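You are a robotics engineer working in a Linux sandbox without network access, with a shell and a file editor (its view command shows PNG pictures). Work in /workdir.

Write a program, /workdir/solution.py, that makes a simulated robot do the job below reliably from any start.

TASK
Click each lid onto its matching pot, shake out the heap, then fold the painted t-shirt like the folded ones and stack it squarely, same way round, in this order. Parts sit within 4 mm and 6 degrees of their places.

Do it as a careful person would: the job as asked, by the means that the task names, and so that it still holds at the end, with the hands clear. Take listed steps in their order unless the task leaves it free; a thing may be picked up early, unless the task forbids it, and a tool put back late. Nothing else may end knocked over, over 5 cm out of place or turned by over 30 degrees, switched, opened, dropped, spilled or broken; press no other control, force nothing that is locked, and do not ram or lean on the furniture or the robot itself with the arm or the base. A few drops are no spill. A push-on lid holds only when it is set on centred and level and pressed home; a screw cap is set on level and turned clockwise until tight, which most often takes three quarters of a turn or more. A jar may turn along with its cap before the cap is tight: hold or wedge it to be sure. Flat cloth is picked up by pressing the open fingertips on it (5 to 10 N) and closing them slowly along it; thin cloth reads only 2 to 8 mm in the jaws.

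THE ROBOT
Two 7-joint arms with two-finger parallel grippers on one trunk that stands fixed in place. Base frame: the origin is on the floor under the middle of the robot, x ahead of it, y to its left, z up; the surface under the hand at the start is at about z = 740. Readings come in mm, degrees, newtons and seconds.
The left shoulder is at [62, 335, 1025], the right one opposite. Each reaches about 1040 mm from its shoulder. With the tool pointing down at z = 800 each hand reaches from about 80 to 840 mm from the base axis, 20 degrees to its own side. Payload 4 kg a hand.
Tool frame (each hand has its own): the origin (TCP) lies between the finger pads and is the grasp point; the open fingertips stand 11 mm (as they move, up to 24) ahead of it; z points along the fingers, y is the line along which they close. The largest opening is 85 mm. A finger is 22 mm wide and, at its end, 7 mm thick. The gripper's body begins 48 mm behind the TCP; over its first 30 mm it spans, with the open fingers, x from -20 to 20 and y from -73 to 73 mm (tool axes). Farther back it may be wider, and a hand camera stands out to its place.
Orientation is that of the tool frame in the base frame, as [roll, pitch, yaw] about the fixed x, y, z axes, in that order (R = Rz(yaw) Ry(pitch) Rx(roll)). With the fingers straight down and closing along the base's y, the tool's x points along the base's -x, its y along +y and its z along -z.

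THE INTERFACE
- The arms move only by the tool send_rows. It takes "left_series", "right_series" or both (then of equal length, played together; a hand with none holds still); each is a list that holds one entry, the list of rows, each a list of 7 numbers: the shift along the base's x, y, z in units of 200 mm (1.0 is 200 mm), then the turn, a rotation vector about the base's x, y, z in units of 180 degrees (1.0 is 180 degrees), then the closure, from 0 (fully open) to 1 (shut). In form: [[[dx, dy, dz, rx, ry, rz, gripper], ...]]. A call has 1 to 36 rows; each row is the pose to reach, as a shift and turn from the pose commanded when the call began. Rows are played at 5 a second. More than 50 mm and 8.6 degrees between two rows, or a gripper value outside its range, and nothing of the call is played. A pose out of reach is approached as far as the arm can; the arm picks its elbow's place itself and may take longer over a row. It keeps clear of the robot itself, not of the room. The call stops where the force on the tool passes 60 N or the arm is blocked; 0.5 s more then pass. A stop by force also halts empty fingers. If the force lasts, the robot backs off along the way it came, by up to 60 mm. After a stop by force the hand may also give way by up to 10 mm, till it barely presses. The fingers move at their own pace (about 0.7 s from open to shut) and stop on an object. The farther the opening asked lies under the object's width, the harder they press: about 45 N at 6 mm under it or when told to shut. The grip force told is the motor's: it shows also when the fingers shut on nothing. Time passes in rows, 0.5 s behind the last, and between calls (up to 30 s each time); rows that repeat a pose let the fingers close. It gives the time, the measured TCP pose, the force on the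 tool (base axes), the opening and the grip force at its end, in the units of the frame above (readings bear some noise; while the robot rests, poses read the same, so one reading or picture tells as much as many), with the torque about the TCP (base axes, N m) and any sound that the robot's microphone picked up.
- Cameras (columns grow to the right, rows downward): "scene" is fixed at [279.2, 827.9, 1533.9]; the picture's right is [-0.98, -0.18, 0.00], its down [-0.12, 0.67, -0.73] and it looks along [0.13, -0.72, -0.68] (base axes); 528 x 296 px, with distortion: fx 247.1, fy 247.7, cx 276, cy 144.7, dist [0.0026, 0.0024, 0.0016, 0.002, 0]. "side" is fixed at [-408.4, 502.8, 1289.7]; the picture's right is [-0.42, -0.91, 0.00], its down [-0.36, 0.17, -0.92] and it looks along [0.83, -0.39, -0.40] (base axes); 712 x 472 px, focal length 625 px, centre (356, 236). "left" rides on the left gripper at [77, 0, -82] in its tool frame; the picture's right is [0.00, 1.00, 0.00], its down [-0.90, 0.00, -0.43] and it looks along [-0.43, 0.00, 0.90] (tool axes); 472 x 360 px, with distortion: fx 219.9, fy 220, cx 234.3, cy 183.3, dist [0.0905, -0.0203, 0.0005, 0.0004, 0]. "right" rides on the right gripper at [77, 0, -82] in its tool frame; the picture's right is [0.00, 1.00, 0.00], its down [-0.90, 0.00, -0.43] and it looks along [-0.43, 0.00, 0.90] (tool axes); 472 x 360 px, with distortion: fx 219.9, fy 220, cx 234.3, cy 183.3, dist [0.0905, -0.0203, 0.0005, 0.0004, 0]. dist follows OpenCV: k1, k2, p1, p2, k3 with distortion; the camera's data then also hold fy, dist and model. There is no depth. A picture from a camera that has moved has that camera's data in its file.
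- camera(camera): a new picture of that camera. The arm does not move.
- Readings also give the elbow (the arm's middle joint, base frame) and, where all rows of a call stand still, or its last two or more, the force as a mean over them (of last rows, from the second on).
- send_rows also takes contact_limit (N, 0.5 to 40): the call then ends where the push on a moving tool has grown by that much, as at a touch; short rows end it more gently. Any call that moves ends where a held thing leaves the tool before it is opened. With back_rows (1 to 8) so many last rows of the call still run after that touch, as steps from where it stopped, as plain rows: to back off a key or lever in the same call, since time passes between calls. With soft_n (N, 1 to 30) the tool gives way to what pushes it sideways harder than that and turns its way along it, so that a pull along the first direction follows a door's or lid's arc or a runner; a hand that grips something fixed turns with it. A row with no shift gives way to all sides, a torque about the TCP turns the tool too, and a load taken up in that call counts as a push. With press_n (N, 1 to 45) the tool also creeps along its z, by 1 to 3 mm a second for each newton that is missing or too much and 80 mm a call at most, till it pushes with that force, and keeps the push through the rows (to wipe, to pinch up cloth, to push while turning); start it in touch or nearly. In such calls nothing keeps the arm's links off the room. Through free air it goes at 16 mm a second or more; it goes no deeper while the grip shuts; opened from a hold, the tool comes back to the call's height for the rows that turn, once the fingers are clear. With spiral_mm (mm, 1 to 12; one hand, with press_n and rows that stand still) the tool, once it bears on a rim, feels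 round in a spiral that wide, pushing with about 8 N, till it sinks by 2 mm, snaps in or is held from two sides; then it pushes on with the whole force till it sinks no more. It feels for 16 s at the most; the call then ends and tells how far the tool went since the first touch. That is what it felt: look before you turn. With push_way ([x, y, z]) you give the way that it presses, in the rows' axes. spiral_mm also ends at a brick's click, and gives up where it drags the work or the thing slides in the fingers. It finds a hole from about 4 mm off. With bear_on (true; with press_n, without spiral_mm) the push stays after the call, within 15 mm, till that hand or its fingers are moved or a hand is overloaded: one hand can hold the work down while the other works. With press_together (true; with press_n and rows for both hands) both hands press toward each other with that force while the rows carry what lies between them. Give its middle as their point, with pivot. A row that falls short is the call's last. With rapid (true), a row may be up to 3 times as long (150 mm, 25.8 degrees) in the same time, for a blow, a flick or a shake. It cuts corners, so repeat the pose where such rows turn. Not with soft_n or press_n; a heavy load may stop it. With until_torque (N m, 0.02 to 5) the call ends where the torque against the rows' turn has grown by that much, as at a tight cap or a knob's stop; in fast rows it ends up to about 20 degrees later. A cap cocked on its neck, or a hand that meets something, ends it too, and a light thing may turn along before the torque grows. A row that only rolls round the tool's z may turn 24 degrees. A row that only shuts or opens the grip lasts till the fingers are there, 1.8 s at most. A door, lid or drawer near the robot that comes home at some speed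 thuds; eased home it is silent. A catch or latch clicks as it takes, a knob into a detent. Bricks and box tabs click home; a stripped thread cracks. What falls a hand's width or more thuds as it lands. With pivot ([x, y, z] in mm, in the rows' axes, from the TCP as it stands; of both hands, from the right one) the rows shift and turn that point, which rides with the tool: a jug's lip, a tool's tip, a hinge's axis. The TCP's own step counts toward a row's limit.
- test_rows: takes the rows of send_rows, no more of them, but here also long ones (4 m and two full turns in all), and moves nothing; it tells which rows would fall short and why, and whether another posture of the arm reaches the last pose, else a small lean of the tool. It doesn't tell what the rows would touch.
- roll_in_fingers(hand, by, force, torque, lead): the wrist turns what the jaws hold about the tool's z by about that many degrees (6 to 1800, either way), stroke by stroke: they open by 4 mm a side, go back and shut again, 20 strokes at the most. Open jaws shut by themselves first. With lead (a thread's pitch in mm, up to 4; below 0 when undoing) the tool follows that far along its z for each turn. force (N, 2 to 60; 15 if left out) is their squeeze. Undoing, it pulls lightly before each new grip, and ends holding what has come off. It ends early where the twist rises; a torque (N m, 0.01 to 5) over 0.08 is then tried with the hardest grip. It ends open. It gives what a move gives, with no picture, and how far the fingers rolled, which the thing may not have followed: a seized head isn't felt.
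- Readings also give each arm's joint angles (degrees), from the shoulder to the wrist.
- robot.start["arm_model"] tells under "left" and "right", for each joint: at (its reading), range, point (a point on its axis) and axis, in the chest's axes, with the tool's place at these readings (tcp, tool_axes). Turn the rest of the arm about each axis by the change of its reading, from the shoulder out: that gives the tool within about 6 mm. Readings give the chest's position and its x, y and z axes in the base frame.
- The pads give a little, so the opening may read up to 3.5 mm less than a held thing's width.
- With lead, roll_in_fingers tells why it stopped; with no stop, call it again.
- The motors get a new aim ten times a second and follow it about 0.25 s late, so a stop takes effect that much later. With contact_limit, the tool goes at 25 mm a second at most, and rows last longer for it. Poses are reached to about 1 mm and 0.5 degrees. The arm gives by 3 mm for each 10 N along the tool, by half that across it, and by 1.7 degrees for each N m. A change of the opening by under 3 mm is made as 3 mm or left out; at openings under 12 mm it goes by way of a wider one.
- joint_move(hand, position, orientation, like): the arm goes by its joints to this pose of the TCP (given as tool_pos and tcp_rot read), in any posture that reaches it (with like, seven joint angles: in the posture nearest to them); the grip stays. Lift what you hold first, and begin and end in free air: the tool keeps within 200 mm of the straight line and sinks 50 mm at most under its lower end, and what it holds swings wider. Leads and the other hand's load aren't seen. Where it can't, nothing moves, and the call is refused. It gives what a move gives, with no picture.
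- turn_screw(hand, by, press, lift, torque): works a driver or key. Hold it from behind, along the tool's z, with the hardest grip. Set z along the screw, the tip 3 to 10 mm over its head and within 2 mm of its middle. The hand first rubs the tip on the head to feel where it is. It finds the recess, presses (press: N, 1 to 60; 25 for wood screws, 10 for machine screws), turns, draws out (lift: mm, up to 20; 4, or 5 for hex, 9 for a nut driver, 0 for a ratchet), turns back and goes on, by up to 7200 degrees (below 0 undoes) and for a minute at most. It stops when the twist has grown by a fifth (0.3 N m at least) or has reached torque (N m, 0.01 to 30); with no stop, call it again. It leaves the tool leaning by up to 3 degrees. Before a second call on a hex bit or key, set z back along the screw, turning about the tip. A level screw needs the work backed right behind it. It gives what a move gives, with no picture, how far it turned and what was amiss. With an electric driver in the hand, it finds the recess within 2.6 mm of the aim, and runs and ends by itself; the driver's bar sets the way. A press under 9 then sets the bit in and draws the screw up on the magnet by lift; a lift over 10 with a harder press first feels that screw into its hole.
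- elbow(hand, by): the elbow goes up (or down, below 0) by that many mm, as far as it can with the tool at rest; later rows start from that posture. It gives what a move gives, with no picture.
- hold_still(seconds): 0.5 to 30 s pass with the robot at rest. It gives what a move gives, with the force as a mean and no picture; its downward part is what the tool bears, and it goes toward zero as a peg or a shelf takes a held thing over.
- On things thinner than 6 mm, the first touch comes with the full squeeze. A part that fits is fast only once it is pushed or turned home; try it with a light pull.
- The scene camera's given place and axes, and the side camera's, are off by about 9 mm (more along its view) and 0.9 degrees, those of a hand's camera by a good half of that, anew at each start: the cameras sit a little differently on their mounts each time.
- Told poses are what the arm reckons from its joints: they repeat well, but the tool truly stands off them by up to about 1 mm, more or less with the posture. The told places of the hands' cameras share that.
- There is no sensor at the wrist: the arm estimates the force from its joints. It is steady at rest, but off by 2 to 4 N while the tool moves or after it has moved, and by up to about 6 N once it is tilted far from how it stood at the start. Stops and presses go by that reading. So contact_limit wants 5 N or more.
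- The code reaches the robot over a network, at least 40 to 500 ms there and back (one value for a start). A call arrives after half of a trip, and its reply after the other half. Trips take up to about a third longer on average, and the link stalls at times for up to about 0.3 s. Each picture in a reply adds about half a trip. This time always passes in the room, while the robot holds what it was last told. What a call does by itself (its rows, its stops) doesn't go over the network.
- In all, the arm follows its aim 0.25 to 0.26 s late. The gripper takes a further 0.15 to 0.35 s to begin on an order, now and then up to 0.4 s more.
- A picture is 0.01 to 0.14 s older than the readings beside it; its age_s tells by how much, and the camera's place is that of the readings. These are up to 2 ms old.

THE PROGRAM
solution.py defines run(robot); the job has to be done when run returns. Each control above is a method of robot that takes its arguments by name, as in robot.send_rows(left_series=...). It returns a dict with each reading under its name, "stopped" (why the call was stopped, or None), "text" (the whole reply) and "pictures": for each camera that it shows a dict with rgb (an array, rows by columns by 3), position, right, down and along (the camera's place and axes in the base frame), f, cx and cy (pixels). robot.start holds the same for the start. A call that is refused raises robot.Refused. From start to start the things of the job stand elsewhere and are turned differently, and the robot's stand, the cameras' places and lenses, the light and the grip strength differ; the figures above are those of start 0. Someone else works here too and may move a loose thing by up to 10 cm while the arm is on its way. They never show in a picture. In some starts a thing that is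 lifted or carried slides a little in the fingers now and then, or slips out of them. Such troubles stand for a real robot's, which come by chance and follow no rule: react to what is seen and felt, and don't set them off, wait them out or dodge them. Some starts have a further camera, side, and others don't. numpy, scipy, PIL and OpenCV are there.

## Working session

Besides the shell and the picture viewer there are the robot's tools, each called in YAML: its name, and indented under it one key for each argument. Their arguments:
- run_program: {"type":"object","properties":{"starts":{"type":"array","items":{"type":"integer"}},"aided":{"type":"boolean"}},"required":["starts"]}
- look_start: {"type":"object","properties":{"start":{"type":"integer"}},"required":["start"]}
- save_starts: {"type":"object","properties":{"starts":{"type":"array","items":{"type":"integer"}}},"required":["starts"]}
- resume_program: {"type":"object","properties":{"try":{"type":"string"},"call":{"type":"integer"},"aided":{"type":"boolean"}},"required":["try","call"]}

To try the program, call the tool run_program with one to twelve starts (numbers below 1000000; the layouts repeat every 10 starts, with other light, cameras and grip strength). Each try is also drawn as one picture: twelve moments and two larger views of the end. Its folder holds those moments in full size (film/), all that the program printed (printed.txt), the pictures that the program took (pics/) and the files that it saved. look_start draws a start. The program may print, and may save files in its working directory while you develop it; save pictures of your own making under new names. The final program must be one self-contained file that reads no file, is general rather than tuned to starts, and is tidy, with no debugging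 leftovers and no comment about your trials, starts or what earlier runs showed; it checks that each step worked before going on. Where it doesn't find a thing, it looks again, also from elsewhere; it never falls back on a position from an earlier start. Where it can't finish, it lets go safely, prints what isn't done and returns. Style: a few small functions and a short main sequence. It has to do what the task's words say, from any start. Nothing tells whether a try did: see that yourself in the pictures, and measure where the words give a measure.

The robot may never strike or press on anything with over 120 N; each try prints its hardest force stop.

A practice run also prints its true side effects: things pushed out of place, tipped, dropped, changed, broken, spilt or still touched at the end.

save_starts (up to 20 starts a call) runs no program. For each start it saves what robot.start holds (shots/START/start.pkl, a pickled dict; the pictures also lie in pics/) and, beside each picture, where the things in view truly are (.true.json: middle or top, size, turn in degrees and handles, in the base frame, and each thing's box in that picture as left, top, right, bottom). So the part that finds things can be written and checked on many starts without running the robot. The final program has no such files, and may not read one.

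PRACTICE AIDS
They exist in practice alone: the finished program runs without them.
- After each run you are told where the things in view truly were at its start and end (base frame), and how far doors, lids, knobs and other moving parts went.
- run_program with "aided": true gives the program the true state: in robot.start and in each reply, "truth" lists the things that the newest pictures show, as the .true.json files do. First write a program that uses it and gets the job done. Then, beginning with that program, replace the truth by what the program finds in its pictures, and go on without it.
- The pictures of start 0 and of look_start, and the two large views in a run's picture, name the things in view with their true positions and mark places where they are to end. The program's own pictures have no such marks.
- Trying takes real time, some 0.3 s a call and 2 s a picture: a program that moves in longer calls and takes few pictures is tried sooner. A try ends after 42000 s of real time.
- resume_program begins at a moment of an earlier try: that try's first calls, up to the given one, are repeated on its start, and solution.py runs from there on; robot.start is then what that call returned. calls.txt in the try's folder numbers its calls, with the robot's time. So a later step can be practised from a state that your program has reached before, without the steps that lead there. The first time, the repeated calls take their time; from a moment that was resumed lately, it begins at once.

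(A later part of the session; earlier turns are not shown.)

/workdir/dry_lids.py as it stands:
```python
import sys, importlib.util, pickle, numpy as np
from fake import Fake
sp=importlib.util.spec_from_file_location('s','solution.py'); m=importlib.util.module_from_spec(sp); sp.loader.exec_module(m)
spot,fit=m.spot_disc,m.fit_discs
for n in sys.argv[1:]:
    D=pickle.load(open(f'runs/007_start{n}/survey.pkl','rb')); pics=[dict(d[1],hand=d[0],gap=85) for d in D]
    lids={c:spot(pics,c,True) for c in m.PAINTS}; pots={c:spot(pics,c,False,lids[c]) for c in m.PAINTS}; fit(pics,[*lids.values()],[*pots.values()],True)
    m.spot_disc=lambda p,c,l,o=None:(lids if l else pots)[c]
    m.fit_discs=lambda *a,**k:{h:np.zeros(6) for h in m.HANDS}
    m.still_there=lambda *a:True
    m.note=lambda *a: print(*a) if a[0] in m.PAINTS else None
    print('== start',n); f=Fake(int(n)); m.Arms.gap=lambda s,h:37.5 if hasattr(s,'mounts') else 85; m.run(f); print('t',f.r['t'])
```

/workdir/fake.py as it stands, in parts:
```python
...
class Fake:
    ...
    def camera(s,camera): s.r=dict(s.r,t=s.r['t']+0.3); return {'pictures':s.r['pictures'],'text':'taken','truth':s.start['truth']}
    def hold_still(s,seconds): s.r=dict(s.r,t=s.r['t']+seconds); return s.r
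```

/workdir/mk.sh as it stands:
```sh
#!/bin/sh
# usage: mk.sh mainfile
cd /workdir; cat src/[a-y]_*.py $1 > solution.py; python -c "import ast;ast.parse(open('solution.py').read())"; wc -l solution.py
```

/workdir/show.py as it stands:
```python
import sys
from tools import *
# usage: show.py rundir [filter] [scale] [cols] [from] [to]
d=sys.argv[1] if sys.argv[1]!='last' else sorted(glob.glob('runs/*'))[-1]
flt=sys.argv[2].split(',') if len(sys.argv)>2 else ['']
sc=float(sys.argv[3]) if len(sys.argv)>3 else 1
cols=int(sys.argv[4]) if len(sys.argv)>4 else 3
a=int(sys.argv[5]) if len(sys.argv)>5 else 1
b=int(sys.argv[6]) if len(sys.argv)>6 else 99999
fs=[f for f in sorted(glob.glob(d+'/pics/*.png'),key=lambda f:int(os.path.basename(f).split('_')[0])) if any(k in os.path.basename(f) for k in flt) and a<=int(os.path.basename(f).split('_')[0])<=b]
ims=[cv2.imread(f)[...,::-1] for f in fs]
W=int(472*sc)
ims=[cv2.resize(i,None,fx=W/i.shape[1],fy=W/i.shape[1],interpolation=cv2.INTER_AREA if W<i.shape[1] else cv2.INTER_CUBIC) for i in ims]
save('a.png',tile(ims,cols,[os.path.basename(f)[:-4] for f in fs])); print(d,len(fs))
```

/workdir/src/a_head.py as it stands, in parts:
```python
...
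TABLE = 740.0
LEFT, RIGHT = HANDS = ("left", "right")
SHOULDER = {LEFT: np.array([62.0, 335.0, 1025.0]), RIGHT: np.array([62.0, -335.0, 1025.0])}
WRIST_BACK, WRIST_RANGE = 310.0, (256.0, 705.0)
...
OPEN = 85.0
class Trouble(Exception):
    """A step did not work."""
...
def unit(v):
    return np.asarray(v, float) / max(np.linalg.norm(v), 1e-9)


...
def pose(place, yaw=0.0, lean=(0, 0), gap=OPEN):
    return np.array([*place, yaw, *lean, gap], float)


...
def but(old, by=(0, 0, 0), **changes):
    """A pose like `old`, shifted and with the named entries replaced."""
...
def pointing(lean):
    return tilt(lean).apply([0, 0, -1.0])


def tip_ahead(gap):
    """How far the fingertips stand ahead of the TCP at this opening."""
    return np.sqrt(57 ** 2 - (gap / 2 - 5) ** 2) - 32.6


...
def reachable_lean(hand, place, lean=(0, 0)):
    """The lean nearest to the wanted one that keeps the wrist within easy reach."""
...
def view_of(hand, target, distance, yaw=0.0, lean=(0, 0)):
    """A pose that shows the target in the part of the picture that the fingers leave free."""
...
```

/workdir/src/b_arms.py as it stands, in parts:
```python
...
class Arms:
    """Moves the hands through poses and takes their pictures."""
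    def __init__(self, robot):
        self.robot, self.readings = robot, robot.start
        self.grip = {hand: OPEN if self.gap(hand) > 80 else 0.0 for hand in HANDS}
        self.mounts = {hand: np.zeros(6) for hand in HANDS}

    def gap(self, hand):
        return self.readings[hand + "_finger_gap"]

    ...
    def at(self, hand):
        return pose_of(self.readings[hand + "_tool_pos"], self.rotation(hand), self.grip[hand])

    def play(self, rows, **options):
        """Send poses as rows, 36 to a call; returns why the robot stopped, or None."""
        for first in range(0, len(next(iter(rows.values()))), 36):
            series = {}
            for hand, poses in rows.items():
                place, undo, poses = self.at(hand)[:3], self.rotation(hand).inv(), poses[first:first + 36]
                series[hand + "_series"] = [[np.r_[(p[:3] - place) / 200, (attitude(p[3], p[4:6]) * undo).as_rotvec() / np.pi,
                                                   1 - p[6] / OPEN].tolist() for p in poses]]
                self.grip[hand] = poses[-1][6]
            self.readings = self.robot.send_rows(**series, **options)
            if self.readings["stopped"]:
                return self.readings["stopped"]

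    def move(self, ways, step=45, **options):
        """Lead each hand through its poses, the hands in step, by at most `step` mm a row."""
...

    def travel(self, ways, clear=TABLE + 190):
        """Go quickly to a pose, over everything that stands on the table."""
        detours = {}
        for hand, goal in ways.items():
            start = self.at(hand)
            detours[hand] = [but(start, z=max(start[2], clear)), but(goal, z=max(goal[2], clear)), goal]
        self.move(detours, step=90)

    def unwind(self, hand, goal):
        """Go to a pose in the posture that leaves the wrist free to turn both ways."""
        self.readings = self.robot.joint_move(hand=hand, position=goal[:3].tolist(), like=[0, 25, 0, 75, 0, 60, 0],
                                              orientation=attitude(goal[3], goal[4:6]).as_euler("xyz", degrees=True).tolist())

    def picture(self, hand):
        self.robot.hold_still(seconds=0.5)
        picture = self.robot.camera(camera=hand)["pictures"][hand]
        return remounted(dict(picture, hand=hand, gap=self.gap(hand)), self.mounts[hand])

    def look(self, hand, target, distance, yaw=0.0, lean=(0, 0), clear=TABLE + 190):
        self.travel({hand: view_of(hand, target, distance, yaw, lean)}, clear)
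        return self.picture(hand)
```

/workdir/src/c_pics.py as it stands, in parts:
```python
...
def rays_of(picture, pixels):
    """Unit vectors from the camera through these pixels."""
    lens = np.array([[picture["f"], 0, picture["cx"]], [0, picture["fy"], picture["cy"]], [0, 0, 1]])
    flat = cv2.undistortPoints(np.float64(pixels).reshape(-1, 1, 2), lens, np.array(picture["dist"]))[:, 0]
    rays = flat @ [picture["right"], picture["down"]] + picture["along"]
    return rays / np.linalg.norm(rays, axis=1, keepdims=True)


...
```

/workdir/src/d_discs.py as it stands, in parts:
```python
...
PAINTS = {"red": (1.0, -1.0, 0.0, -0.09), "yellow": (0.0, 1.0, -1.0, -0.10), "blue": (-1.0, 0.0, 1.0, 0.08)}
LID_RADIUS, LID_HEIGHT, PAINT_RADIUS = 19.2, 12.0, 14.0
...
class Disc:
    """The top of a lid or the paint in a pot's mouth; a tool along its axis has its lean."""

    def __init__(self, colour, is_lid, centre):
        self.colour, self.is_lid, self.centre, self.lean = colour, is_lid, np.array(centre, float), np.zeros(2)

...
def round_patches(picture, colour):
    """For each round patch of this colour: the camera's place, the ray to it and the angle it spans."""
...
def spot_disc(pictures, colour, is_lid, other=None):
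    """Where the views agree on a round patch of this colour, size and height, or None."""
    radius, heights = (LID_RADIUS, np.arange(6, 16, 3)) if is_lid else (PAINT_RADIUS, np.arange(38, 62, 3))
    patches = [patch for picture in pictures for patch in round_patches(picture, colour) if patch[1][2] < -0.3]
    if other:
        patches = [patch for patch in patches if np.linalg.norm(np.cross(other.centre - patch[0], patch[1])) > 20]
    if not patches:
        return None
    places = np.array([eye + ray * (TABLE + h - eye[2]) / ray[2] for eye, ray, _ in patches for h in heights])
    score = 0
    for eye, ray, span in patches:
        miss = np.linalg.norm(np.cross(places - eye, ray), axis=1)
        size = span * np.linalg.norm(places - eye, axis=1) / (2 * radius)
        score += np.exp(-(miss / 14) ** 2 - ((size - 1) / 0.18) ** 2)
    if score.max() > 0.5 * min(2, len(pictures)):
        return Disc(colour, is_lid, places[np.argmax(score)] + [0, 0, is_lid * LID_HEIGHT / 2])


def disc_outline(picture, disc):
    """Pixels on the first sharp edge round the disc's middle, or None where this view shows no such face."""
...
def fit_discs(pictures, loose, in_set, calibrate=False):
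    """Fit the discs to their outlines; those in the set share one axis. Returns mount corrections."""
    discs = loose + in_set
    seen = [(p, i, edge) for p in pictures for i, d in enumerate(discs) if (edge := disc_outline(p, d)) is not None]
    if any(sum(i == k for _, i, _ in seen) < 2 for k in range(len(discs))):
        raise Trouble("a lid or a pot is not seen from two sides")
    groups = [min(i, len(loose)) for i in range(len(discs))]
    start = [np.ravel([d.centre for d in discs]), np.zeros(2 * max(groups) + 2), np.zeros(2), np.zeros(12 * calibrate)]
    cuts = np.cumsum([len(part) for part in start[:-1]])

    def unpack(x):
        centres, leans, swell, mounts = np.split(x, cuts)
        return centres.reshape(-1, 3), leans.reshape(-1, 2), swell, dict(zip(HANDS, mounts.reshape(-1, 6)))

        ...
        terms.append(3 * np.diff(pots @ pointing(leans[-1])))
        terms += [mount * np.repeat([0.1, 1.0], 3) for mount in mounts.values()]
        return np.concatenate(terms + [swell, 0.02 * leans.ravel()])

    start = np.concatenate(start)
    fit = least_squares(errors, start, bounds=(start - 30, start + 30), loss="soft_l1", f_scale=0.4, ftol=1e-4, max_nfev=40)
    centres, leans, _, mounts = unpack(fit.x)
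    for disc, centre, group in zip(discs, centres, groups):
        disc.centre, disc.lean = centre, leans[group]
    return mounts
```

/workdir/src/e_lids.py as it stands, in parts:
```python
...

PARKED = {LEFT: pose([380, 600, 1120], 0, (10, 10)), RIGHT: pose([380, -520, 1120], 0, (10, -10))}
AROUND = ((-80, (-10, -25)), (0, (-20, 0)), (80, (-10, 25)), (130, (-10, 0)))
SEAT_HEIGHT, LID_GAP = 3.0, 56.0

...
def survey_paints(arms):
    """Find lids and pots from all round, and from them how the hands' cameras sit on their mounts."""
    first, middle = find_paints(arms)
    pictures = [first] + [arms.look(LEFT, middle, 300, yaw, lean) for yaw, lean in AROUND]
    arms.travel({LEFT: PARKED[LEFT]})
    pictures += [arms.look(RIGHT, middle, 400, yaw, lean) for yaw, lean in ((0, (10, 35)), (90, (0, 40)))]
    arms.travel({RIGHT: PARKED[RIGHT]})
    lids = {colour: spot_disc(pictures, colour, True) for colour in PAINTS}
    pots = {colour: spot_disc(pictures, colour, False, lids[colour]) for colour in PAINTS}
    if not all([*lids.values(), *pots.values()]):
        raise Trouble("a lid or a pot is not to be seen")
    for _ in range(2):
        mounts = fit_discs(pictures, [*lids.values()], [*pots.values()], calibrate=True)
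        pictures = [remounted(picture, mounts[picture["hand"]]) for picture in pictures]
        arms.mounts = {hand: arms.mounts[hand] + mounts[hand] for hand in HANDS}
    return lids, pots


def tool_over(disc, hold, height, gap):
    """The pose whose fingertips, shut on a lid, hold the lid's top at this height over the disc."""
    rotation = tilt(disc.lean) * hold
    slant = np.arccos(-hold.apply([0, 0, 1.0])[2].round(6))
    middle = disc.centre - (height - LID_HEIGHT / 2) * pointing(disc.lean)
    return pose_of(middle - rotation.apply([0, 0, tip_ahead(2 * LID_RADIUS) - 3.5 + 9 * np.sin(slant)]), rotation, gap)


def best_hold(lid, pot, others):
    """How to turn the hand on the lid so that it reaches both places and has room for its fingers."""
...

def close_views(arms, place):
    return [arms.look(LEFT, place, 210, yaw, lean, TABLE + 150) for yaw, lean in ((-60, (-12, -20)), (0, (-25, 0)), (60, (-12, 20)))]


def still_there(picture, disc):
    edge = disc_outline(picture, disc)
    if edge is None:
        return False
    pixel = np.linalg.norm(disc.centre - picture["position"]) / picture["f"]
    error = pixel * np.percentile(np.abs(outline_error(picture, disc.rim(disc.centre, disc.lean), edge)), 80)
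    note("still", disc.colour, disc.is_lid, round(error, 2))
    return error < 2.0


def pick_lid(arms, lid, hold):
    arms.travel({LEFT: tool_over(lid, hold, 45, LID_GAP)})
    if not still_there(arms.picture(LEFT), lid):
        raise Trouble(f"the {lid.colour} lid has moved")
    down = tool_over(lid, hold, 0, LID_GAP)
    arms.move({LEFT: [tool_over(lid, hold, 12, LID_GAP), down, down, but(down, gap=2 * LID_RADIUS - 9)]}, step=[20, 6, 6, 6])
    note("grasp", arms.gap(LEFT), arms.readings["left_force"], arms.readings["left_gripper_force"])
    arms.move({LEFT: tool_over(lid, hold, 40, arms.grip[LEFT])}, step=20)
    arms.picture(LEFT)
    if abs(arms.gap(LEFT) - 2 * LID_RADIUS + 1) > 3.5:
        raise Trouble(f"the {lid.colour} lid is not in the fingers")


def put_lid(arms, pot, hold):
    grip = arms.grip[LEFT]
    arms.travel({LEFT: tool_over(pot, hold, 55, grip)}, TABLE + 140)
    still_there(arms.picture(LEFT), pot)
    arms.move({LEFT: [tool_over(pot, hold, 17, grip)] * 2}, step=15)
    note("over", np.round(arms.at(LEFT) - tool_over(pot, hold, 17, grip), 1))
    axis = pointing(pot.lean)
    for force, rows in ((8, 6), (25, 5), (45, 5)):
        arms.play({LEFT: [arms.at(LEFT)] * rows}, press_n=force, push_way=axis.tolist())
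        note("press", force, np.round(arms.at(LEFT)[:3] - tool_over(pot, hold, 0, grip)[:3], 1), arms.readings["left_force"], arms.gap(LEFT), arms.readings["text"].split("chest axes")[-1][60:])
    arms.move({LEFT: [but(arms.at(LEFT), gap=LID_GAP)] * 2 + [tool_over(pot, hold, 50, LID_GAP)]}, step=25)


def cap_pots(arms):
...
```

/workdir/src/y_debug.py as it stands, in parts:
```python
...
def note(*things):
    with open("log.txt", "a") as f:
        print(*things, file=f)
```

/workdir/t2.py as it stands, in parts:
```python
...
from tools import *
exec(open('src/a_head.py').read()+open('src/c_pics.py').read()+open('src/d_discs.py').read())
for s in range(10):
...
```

View /workdir/runs/008_start0/film.png

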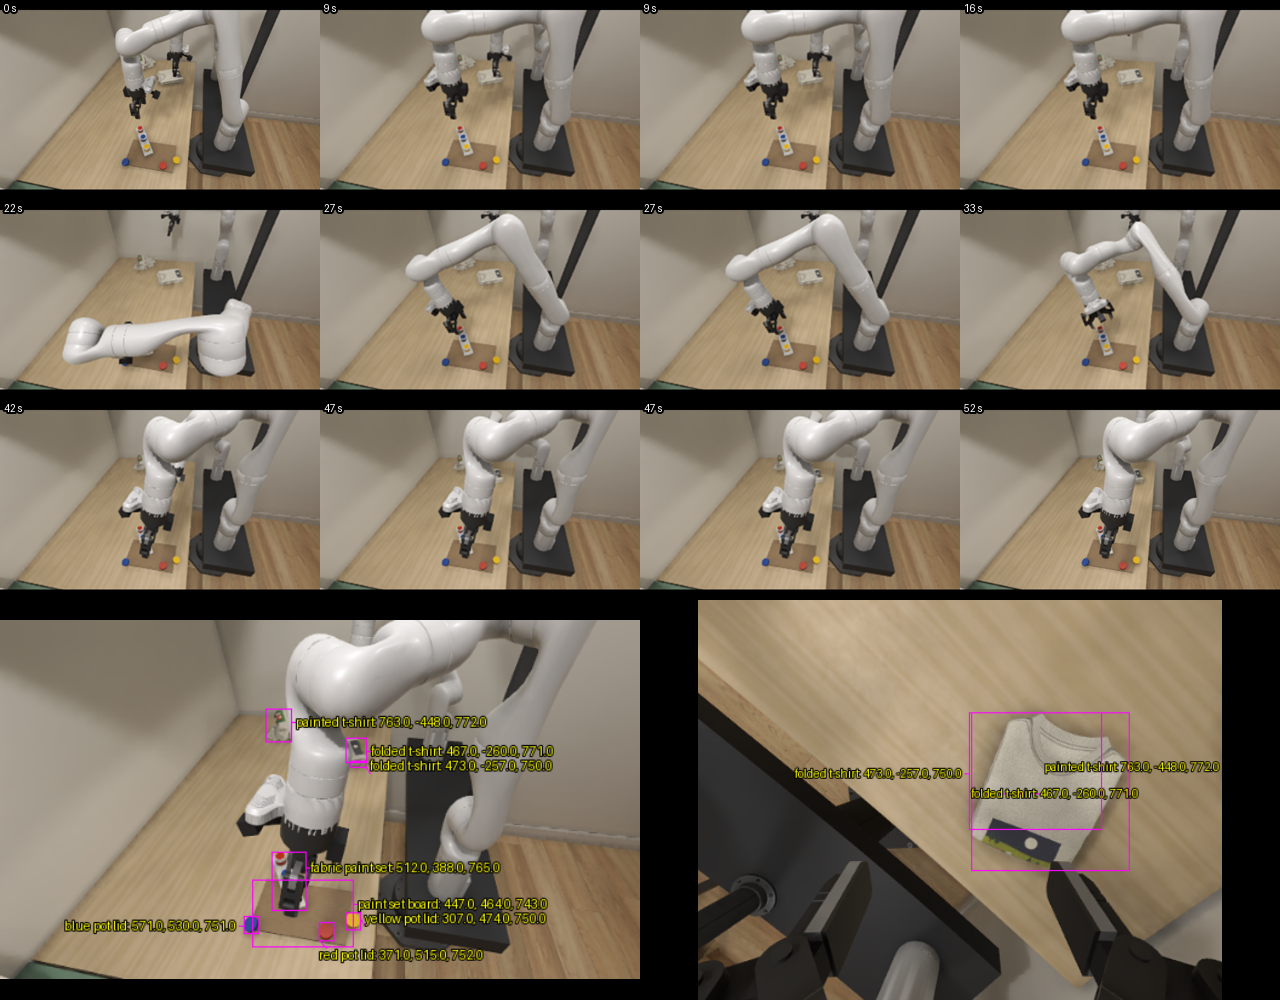

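```bash
cd /workdir; cat > m_x.py <<'EOF'
def run(robot):
    r=robot.start
    print({k:r[k] for k in r if k.startswith('right')})
    arms=Arms(robot)
    r=robot.elbow(hand='right',by=100); print(r['text'][:200],r['right_elbow'],r['right_joint angles'])
EOF
./mk.sh m_x.py; cat runs/008_start0/calls.txt | head -5; cat kin.py
```

```text
508 solution.py
1 9.4 s joint_move
2 16.5 s joint_move
3 17.8 s send_rows
4 19.0 s hold_still
5 19.2 s camera
import numpy as np
from scipy.spatial.transform import Rotation as Rot
from scipy.optimize import least_squares
class Kin:
    def __init__(s,start,h):
        m=start['arm_model'][h]; s.at=np.array(m['at']); s.rng=np.array(m['range']); s.pt=np.array(m['point'])+[0,0,1024.8]; s.ax=np.array(m['axis']); s.ax/=np.linalg.norm(s.ax,axis=1)[:,None]
        s.tcp=np.array(m['tcp'])+[0,0,1024.8]; s.R=Rot.from_matrix(np.array(m['tool_axes']).T).as_matrix(); s.q=s.at.copy()
    def fk(s,q):
        R=np.eye(3); t=np.zeros(3); P=[];W=[]
        for i in range(7):
            P.append(R@s.pt[i]+t); W.append(R@s.ax[i])
            r=Rot.from_rotvec(s.ax[i]*np.radians(q[i]-s.at[i])).as_matrix()
            t=t+R@(s.pt[i]-r@s.pt[i]); R=R@r
        return R@s.tcp+t,R@s.R,np.array(P),np.array(W)
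    def ik(s,p,r,q=None,it=60):
        q=(s.q if q is None else q).copy(); Rt=r.as_matrix()
        for k in range(it):
            x,R,P,W=s.fk(q)
            e=np.r_[(p-x)/300,Rot.from_matrix(Rt@R.T).as_rotvec()]
            if np.linalg.norm(e)<1e-3: break
            J=np.vstack([np.cross(W,x-P).T/300,W.T])
            mid=s.rng.mean(1); half=(s.rng[:,1]-s.rng[:,0])/2
            w=np.clip(1.02-np.abs((q-mid)/half)**8,0.02,1)
            Jw=J*w
            dq=w*(Jw.T@np.linalg.solve(Jw@Jw.T+1e-3*np.eye(6),e))
            dq*=min(1,0.2/np.abs(dq).max())
            q=np.clip(q+np.degrees(dq),s.rng[:,0],s.rng[:,1])
        s.q=q; return q,np.linalg.norm(e[:3])*300,np.degrees(np.linalg.norm(e[3:])),P
```

resume_program:
  try: "008_start0"
  call: 25

```text
start 0: the program ran to its end; ended at 53 s after 1 calls; force stops 0; side effects: none; picture: runs/009_start0/film.png
truly, at the start (base frame, mm): fabric paint set middle [512.0, 388.0, 765.0], turned 33.0 degrees; red pot lid middle [371.0, 515.0, 752.0], turned -156.0 degrees; blue pot lid middle [571.0, 530.0, 751.0], turned 100.0 degrees; yellow pot lid middle [307.0, 474.0, 750.0], turned 94.0 degrees; painted t-shirt middle [763.0, -448.0, 772.0], its own corners (two of the hem, then the upper outer ends) [[749.0, -369.0, 741.0], [766.0, -440.0, 741.0], [670.0, -508.0, 741.0], [833.0, -384.0, 741.0]], the middle of its top edge [750.0, -533.0, 745.0], 21% lying open; paint set board middle [447.0, 464.0, 743.0], turned -90.0 degrees; folded t-shirt middle [467.0, -260.0, 771.0], turned -69.0 degrees; folded t-shirt middle [473.0, -257.0, 750.0], turned -70.0 degrees
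truly, at the end (base frame, mm): fabric paint set middle [512.0, 388.0, 765.0], turned 33.0 degrees; red pot lid middle [371.0, 515.0, 752.0], turned -156.0 degrees; blue pot lid middle [571.0, 530.0, 751.0], turned 100.0 degrees; yellow pot lid middle [307.0, 474.0, 750.0], turned 94.0 degrees; painted t-shirt middle [763.0, -448.0, 772.0], its own corners (two of the hem, then the upper outer ends) [[749.0, -369.0, 741.0], [766.0, -440.0, 741.0], [670.0, -508.0, 741.0], [833.0, -384.0, 741.0]], the middle of its top edge [750.0, -533.0, 745.0], 21% lying open; folded t-shirt middle [467.0, -260.0, 771.0], turned -69.0 degrees; folded t-shirt middle [473.0, -257.0, 750.0], turned -70.0 degrees; paint set board middle [447.0, 464.0, 743.0], turned -90.0 degrees
{'right_tool_pos': [400.7, -179.5, 1068.4], 'right_tcp_rot': [-174.0, -13.3, 40.4], 'right_force': [-0.5, -0.7, -1.0], 'right_moment': [-0.11, -0.14, -0.03], 'right_finger_gap': 85.2, 'right_gripper_force': 0.0, 'right_joint angles': [-48.2, 37.4, -105.1, 100.9, 34.7, 75.8, -19.1], 'right_elbow': [216.8, -525.9, 1363.0], "right joints allow a turn about the tool's z of": [200.0, -230.0]}
t: 53.1
left_tool_pos: [380.4, 598.6, 1120.5]
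left_tcp_rot: [-169.9, -9.8, -0.9]
left_force: [1.5, 2.1, 1.2]
left_moment: [-0.63, 0.16, 0.15]
left_finger_gap: 85.2
left_gripper_force: 0.0
left_joint a [97.0, -394.0, 1439.0] [-51.9, 10.9, -76.4, 100.9, 1.1, 65.5, 17.5]
```

```bash
cd /workdir; python show.py runs/008_start9 left 0.8 4 6; ls runs/008_start9/pics | tail -20
```

```text
runs/008_start9 18
047_left.json
047_left.png
052_left.json
052_left.png
055_left.json
055_left.png
066_left.json
066_left.png
069_left.json
069_left.png
073_left.json
073_left.png
077_left.json
077_left.png
080_left.json
080_left.png
084_left.json
084_left.png
088_left.json
088_left.png
```

View /workdir/tmp/a.png

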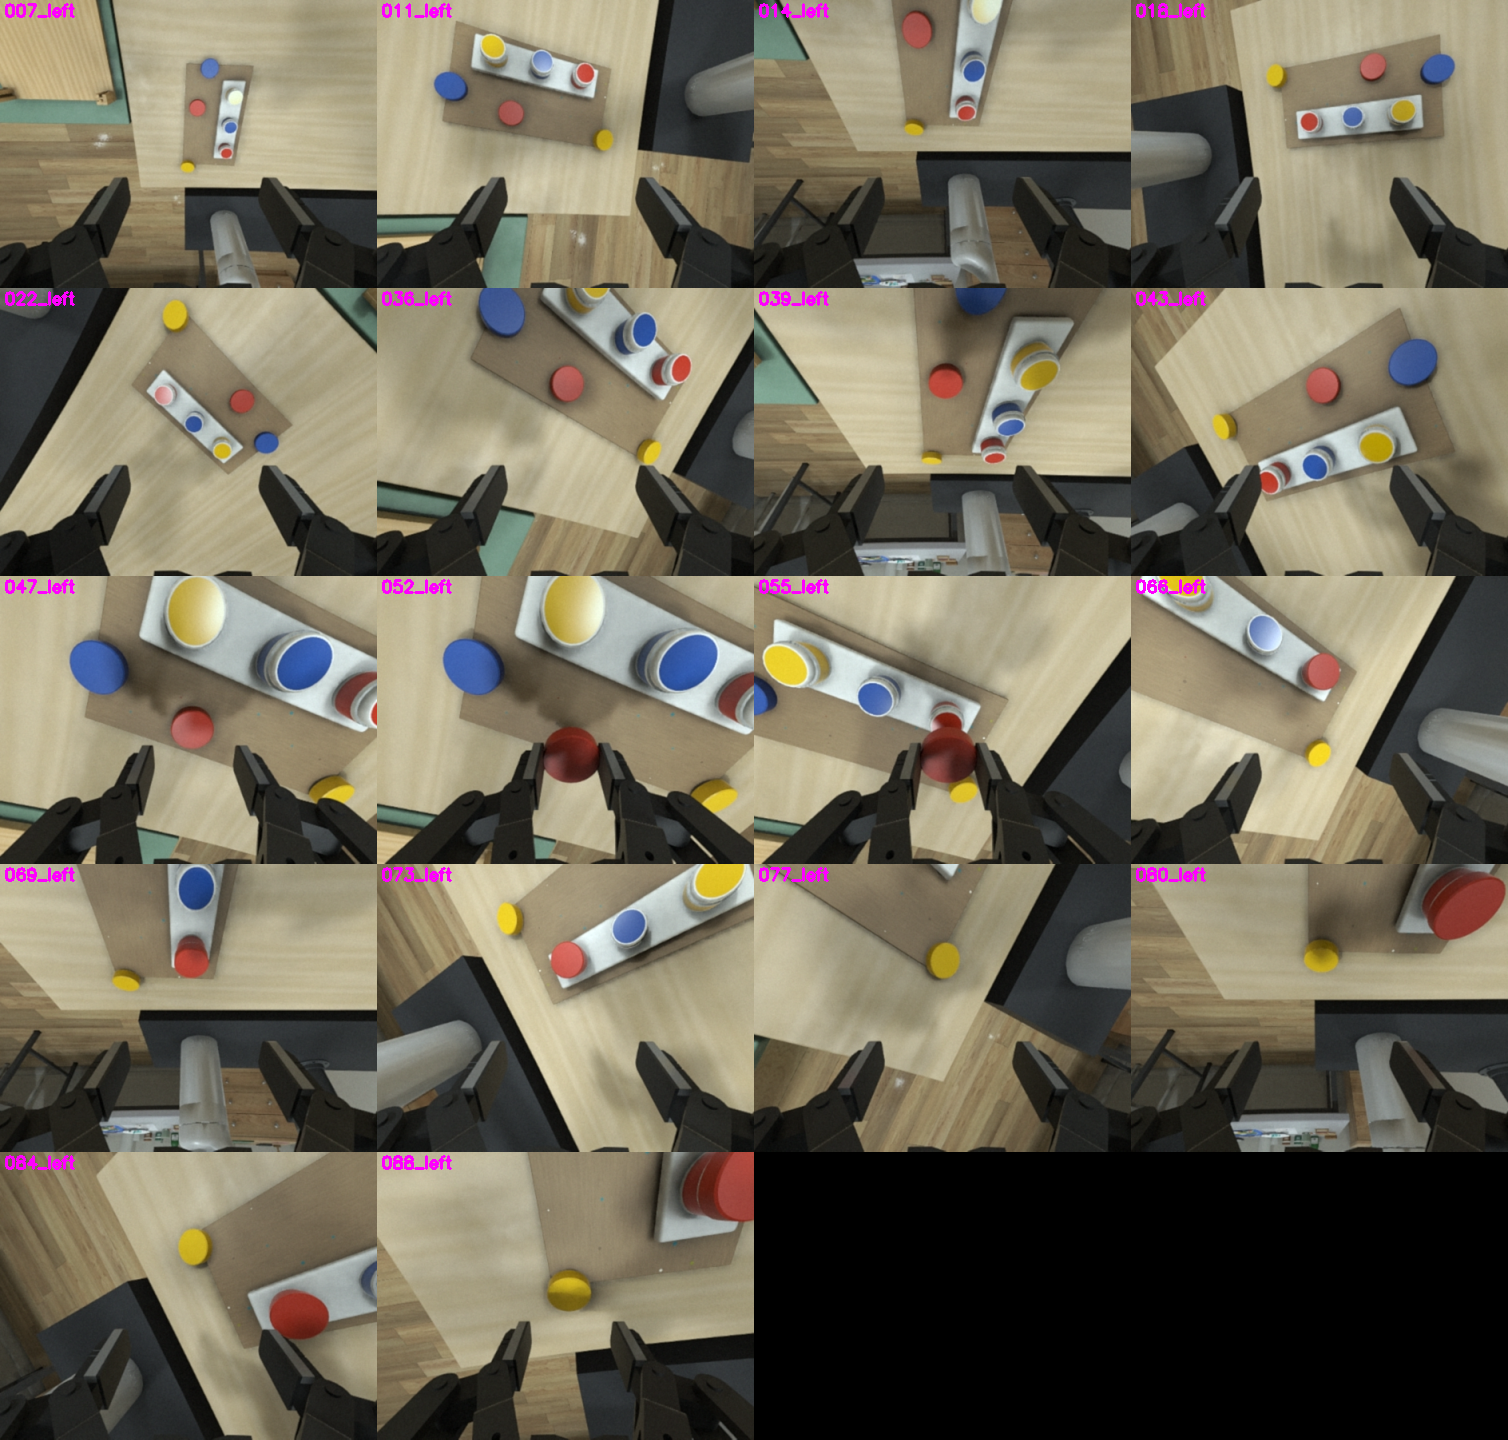

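```bash
cd /workdir; python - <<'EOF'
s=open('src/b_arms.py').read()
s=s.replace('''    def travel(self''','''    def raise_elbow(self, hand):
        """Bring an elbow that has swung out back over the line from shoulder to wrist."""
        now = self.at(hand)
        sideways = unit(np.cross([0, 0, 1], now[:3] - WRIST_BACK * pointing(now[4:6]) - SHOULDER[hand]))
        swing = (self.readings[hand + "_elbow"] - SHOULDER[hand]) @ sideways
        note("elbow", hand, round(swing), self.readings[hand + "_elbow"], now.round().tolist(), self.readings[hand + "_joint angles"])
        if abs(swing) > 90:
            self.readings = self.robot.elbow(hand=hand, by=200)
            note("raised", self.readings[hand + "_elbow"], self.readings["t"])

    def travel(self''')
s=s.replace('''        for hand, goal in ways.items():
            start = self.at(hand)''','''        for hand, goal in ways.items():
            self.raise_elbow(hand)
            start = self.at(hand)''')
s=s.replace('''        self.mounts = {''','''        self.heard = []
        self.mounts = {''')
s=s.replace('''            if self.readings["stopped"]:
''','''            self.heard += [line for line in self.readings["text"].splitlines() if line.startswith("heard")]
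            if self.readings["stopped"]:
''')
open('src/b_arms.py','w').write(s)

s=open('src/e_lids.py').read()
a=s.index('def close_views')
s=s[:a]+'''def close_views(arms, place):
    return [arms.look(LEFT, place, 220, yaw, lean, TABLE + 160) for yaw, lean in ((-60, (-12, -20)), (0, (-25, 0)), (60, (-12, 20)))]


def locate(arms, old):
    """Measure a lid or a pot anew from close by; if it has gone, search round its old place."""
    place = old.centre
    for attempt in range(4):
        pictures = close_views(arms, place)
        if attempt:
            pictures += [arms.look(LEFT, place, 380, yaw, lean) for yaw, lean in AROUND[:3]]
        stayed = sum(still_there(picture, old, 4.0) for picture in pictures) >= 2
        disc = Disc(old.colour, old.is_lid, old.centre, old.lean) if stayed else spot_disc(pictures, old.colour, old.is_lid)
        if disc and np.linalg.norm(disc.centre - place) > 45:
            place = disc.centre
        elif disc and fit_discs(pictures, [disc], []) is not None:
            note("located", disc.colour, disc.is_lid, attempt, stayed, disc.centre.round(1), (disc.centre - old.centre).round(1), disc.lean.round(1), old.lean.round(1))
            return disc
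    raise Trouble(f"the {old.colour} {'lid' if old.is_lid else 'pot'} is not to be found")


def still_there(picture, disc, within=2.5):
    eye, body = picture["position"], disc.centre + disc.is_lid * LID_HEIGHT / 2 * pointing(disc.lean)
    misses = [np.linalg.norm(np.cross(body - eye, ray)) for _, ray, _ in round_patches(picture, disc.colour)]
    edge = disc_outline(picture, disc)
    if edge is not None:
        misses.append(np.linalg.norm(np.cross(disc.centre - eye, unit(rays_of(picture, edge).mean(0)))))
    if within < 3: note("still", disc.colour, disc.is_lid, np.round(misses, 1))
    return min(misses, default=np.inf) < within


def hover_over(arms, disc, hover):
    """Go to the pose `hover(disc)` and see that the disc still lies there; returns it as last measured."""
    moved = True
    for _ in range(4):
        arms.travel({LEFT: hover(disc)}, TABLE + 140)
        if not moved or still_there(arms.picture(LEFT), disc):
            return disc
        old, disc = disc, locate(arms, disc)
        moved = np.linalg.norm(disc.centre - old.centre) > 2.5
    raise Trouble(f"the {disc.colour} things do not lie still")


def pick_lid(arms, lid, pot, others):
    """Take the lid by its side; returns how the hand is turned on it."""
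    lid = hover_over(arms, lid, lambda d: tool_over(d, best_hold(d, pot, others), 50, LID_GAP))
    hold = best_hold(lid, pot, others)
    down = tool_over(lid, hold, 0, LID_GAP)
    arms.move({LEFT: [tool_over(lid, hold, 12, LID_GAP), down, down, but(down, gap=LID_GRIP)]}, step=[20, 6, 6, 6])
    note("grasp", hold.as_euler("yxz", degrees=True).round(), arms.gap(LEFT), arms.readings["left_force"], arms.readings["left_gripper_force"])
    arms.move({LEFT: tool_over(lid, hold, 40, LID_GRIP)}, step=20)
    return hold


def check_lid_held(arms):
    if abs(arms.gap(LEFT) - 2 * LID_RADIUS) > 3.5:
        raise Trouble("the lid is not in the fingers")


def put_lid(arms, pot, hold):
    """Set the lid on the pot, centred and level, and let go of it."""
    def beside(disc):
        return but(tool_over(disc, hold, 50, LID_GRIP), by=hold.apply([-45.0, 0, 0]) * [1, 1, 0])

    check_lid_held(arms)
    pot = hover_over(arms, pot, beside)
    arms.move({LEFT: [tool_over(pot, hold, 40, LID_GRIP)] + [tool_over(pot, hold, 19, LID_GRIP)] * 2}, step=15)
    check_lid_held(arms)
    arms.play({LEFT: [arms.at(LEFT)] * 7}, press_n=10, push_way=pointing(pot.lean).tolist())
    note("set", np.round(arms.at(LEFT)[:3] - tool_over(pot, hold, 0, LID_GRIP)[:3], 1), arms.readings["left_force"], arms.heard)
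    arms.move({LEFT: [but(arms.at(LEFT), gap=LID_GAP)] * 2 + [tool_over(pot, hold, 50, LID_GAP)]}, step=25)
    return pot


def press_lid(arms, lid):
    """Press on the lid's middle with the shut fingertips, harder and harder, until it snaps."""
    axis, yaw = pointing(lid.lean), arms.at(LEFT)[3]
    lean = reachable_lean(LEFT, lid.centre + [0, 0, tip_ahead(0)], lid.lean)
    above, near = (pose(lid.centre - clear * axis - tip_ahead(0) * pointing(lean), yaw, lean, 0) for clear in (40, 5))
    arms.travel({LEFT: above}, TABLE + 120)
    arms.move({LEFT: [above, near]}, step=15)
    for force in (18, 30, 45):
        if not snapped(arms):
            arms.play({LEFT: [arms.at(LEFT)] * 8}, press_n=force, push_way=axis.tolist())
            note("press", force, np.round(arms.at(LEFT)[:3] - near[:3], 1), arms.readings["left_force"], arms.heard)
    arms.move({LEFT: above}, step=15)
    arms.move({LEFT: but(above, gap=OPEN, by=(0, 0, 30))})


def snapped(arms):
    return any("snap" in sound or "click" in sound for sound in arms.heard)


def sits_on(lid, pot):
    offset, axis = lid.centre - pot.centre, pointing(pot.lean)
    note("sits", offset.round(1), (lid.lean - pot.lean).round(1))
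    return np.linalg.norm(np.cross(offset, axis)) < 4 and 0 < -offset @ axis < 14 and np.hypot(*lid.lean - pot.lean) < 12


def cap_pot(arms, lid, pot, others):
    """Returns the lid as it sits on the pot."""
    pot, lid = locate(arms, pot), locate(arms, lid)
    for _ in range(4):
        arms.heard.clear()
        try:
            pot = put_lid(arms, pot, pick_lid(arms, lid, pot, others + [pot]))
        except Trouble as trouble:
            note("trouble", trouble)
            arms.move({LEFT: but(arms.at(LEFT), gap=OPEN)})
            lid = locate(arms, lid)
            continue
        lid = locate(arms, Disc(lid.colour, True, pot.centre - SEAT_HEIGHT * pointing(pot.lean), pot.lean))
        if sits_on(lid, pot) and not snapped(arms):
            press_lid(arms, lid)
            lid = locate(arms, lid)
        if sits_on(lid, pot) and snapped(arms):
            return lid
    raise Trouble(f"the {lid.colour} lid does not click on")


def cap_pots(arms):
    lids, pots = survey_paints(arms)
    for colour in PAINTS:
        others = [discs[other] for discs in (lids, pots) for other in PAINTS if other != colour]
        lids[colour] = cap_pot(arms, lids[colour], pots[colour], others)
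    arms.travel({LEFT: PARKED[LEFT]})


'''
s=s.replace('SEAT_HEIGHT, LID_GAP = 3.0, 56.0','SEAT_HEIGHT, LID_GAP, LID_GRIP = 6.0, 56.0, 28.0').replace('RIGHT: pose([380, -520, 1120], 0, (10, -10))','RIGHT: pose([420, -300, 1120], 0, (10, 0))')
s=s.replace('((0, (10, 35)), (90, (0, 40)))','((10, (10, 35)), (80, (5, 35)))')
s=s.replace('''        mounts = fit_discs(pictures, [*lids.values()], [*pots.values()], calibrate=True)
''','''        mounts = fit_discs(pictures, [*lids.values()], [*pots.values()], calibrate=True)
        if mounts is None:
            raise Trouble("a lid or a pot is not seen from two sides")
''')
open('src/e_lids.py','w').write(s)
s=open('src/d_discs.py').read()
s=s.replace('''    def __init__(self, colour, is_lid, centre):
        self.colour, self.is_lid, self.centre, self.lean = colour, is_lid, np.array(centre, float), np.zeros(2)''','''    def __init__(self, colour, is_lid, centre, lean=(0, 0)):
        self.colour, self.is_lid, self.centre, self.lean = colour, is_lid, np.array(centre, float), np.array(lean, float)''')
s=s.replace('''        raise Trouble("a lid or a pot is not seen from two sides")''','''        return None''')
s=s.replace('Returns mount corrections."""','Returns the mounts\' corrections, or None."""')
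s=s.replace('''        disc.centre, disc.lean = centre, leans[group]''','''        lies_flat = disc.is_lid and centre[2] < TABLE + 30 and np.hypot(*leans[group]) < 6
        disc.centre, disc.lean = centre, leans[group] * (not lies_flat)''')
open('src/d_discs.py','w').write(s)
EOF
cat > m_lids.py <<'EOF'
def run(robot):
    arms = Arms(robot)
    arms.unwind(LEFT, view_of(LEFT, np.array([470, 450, TABLE]), 450))
    arms.unwind(RIGHT, PARKED[RIGHT])
    try:
        cap_pots(arms)
    except Trouble as trouble:
        print(trouble)
    note("mounts", arms.mounts)
EOF
./mk.sh m_lids.py
sed -i 's/    def hold_still/    def elbow(s,hand,by): return s.r\n    def hold_still/' fake.py
sed -i 's/    m.still_there=.*/    m.still_there=lambda *a:True; m.sits_on=lambda *a:True; import itertools; cyc=itertools.cycle([0,0,0,0,1]); m.snapped=lambda a:next(cyc)/' dry_lids.py; python dry_lids.py 0 7 9 2>&1 | cut -c1-170; rm -f log.txt
```

```text
598 solution.py
== start 0
t 215.79999999999993
== start 7
t 215.19999999999993
== start 9
t 214.99999999999991
```

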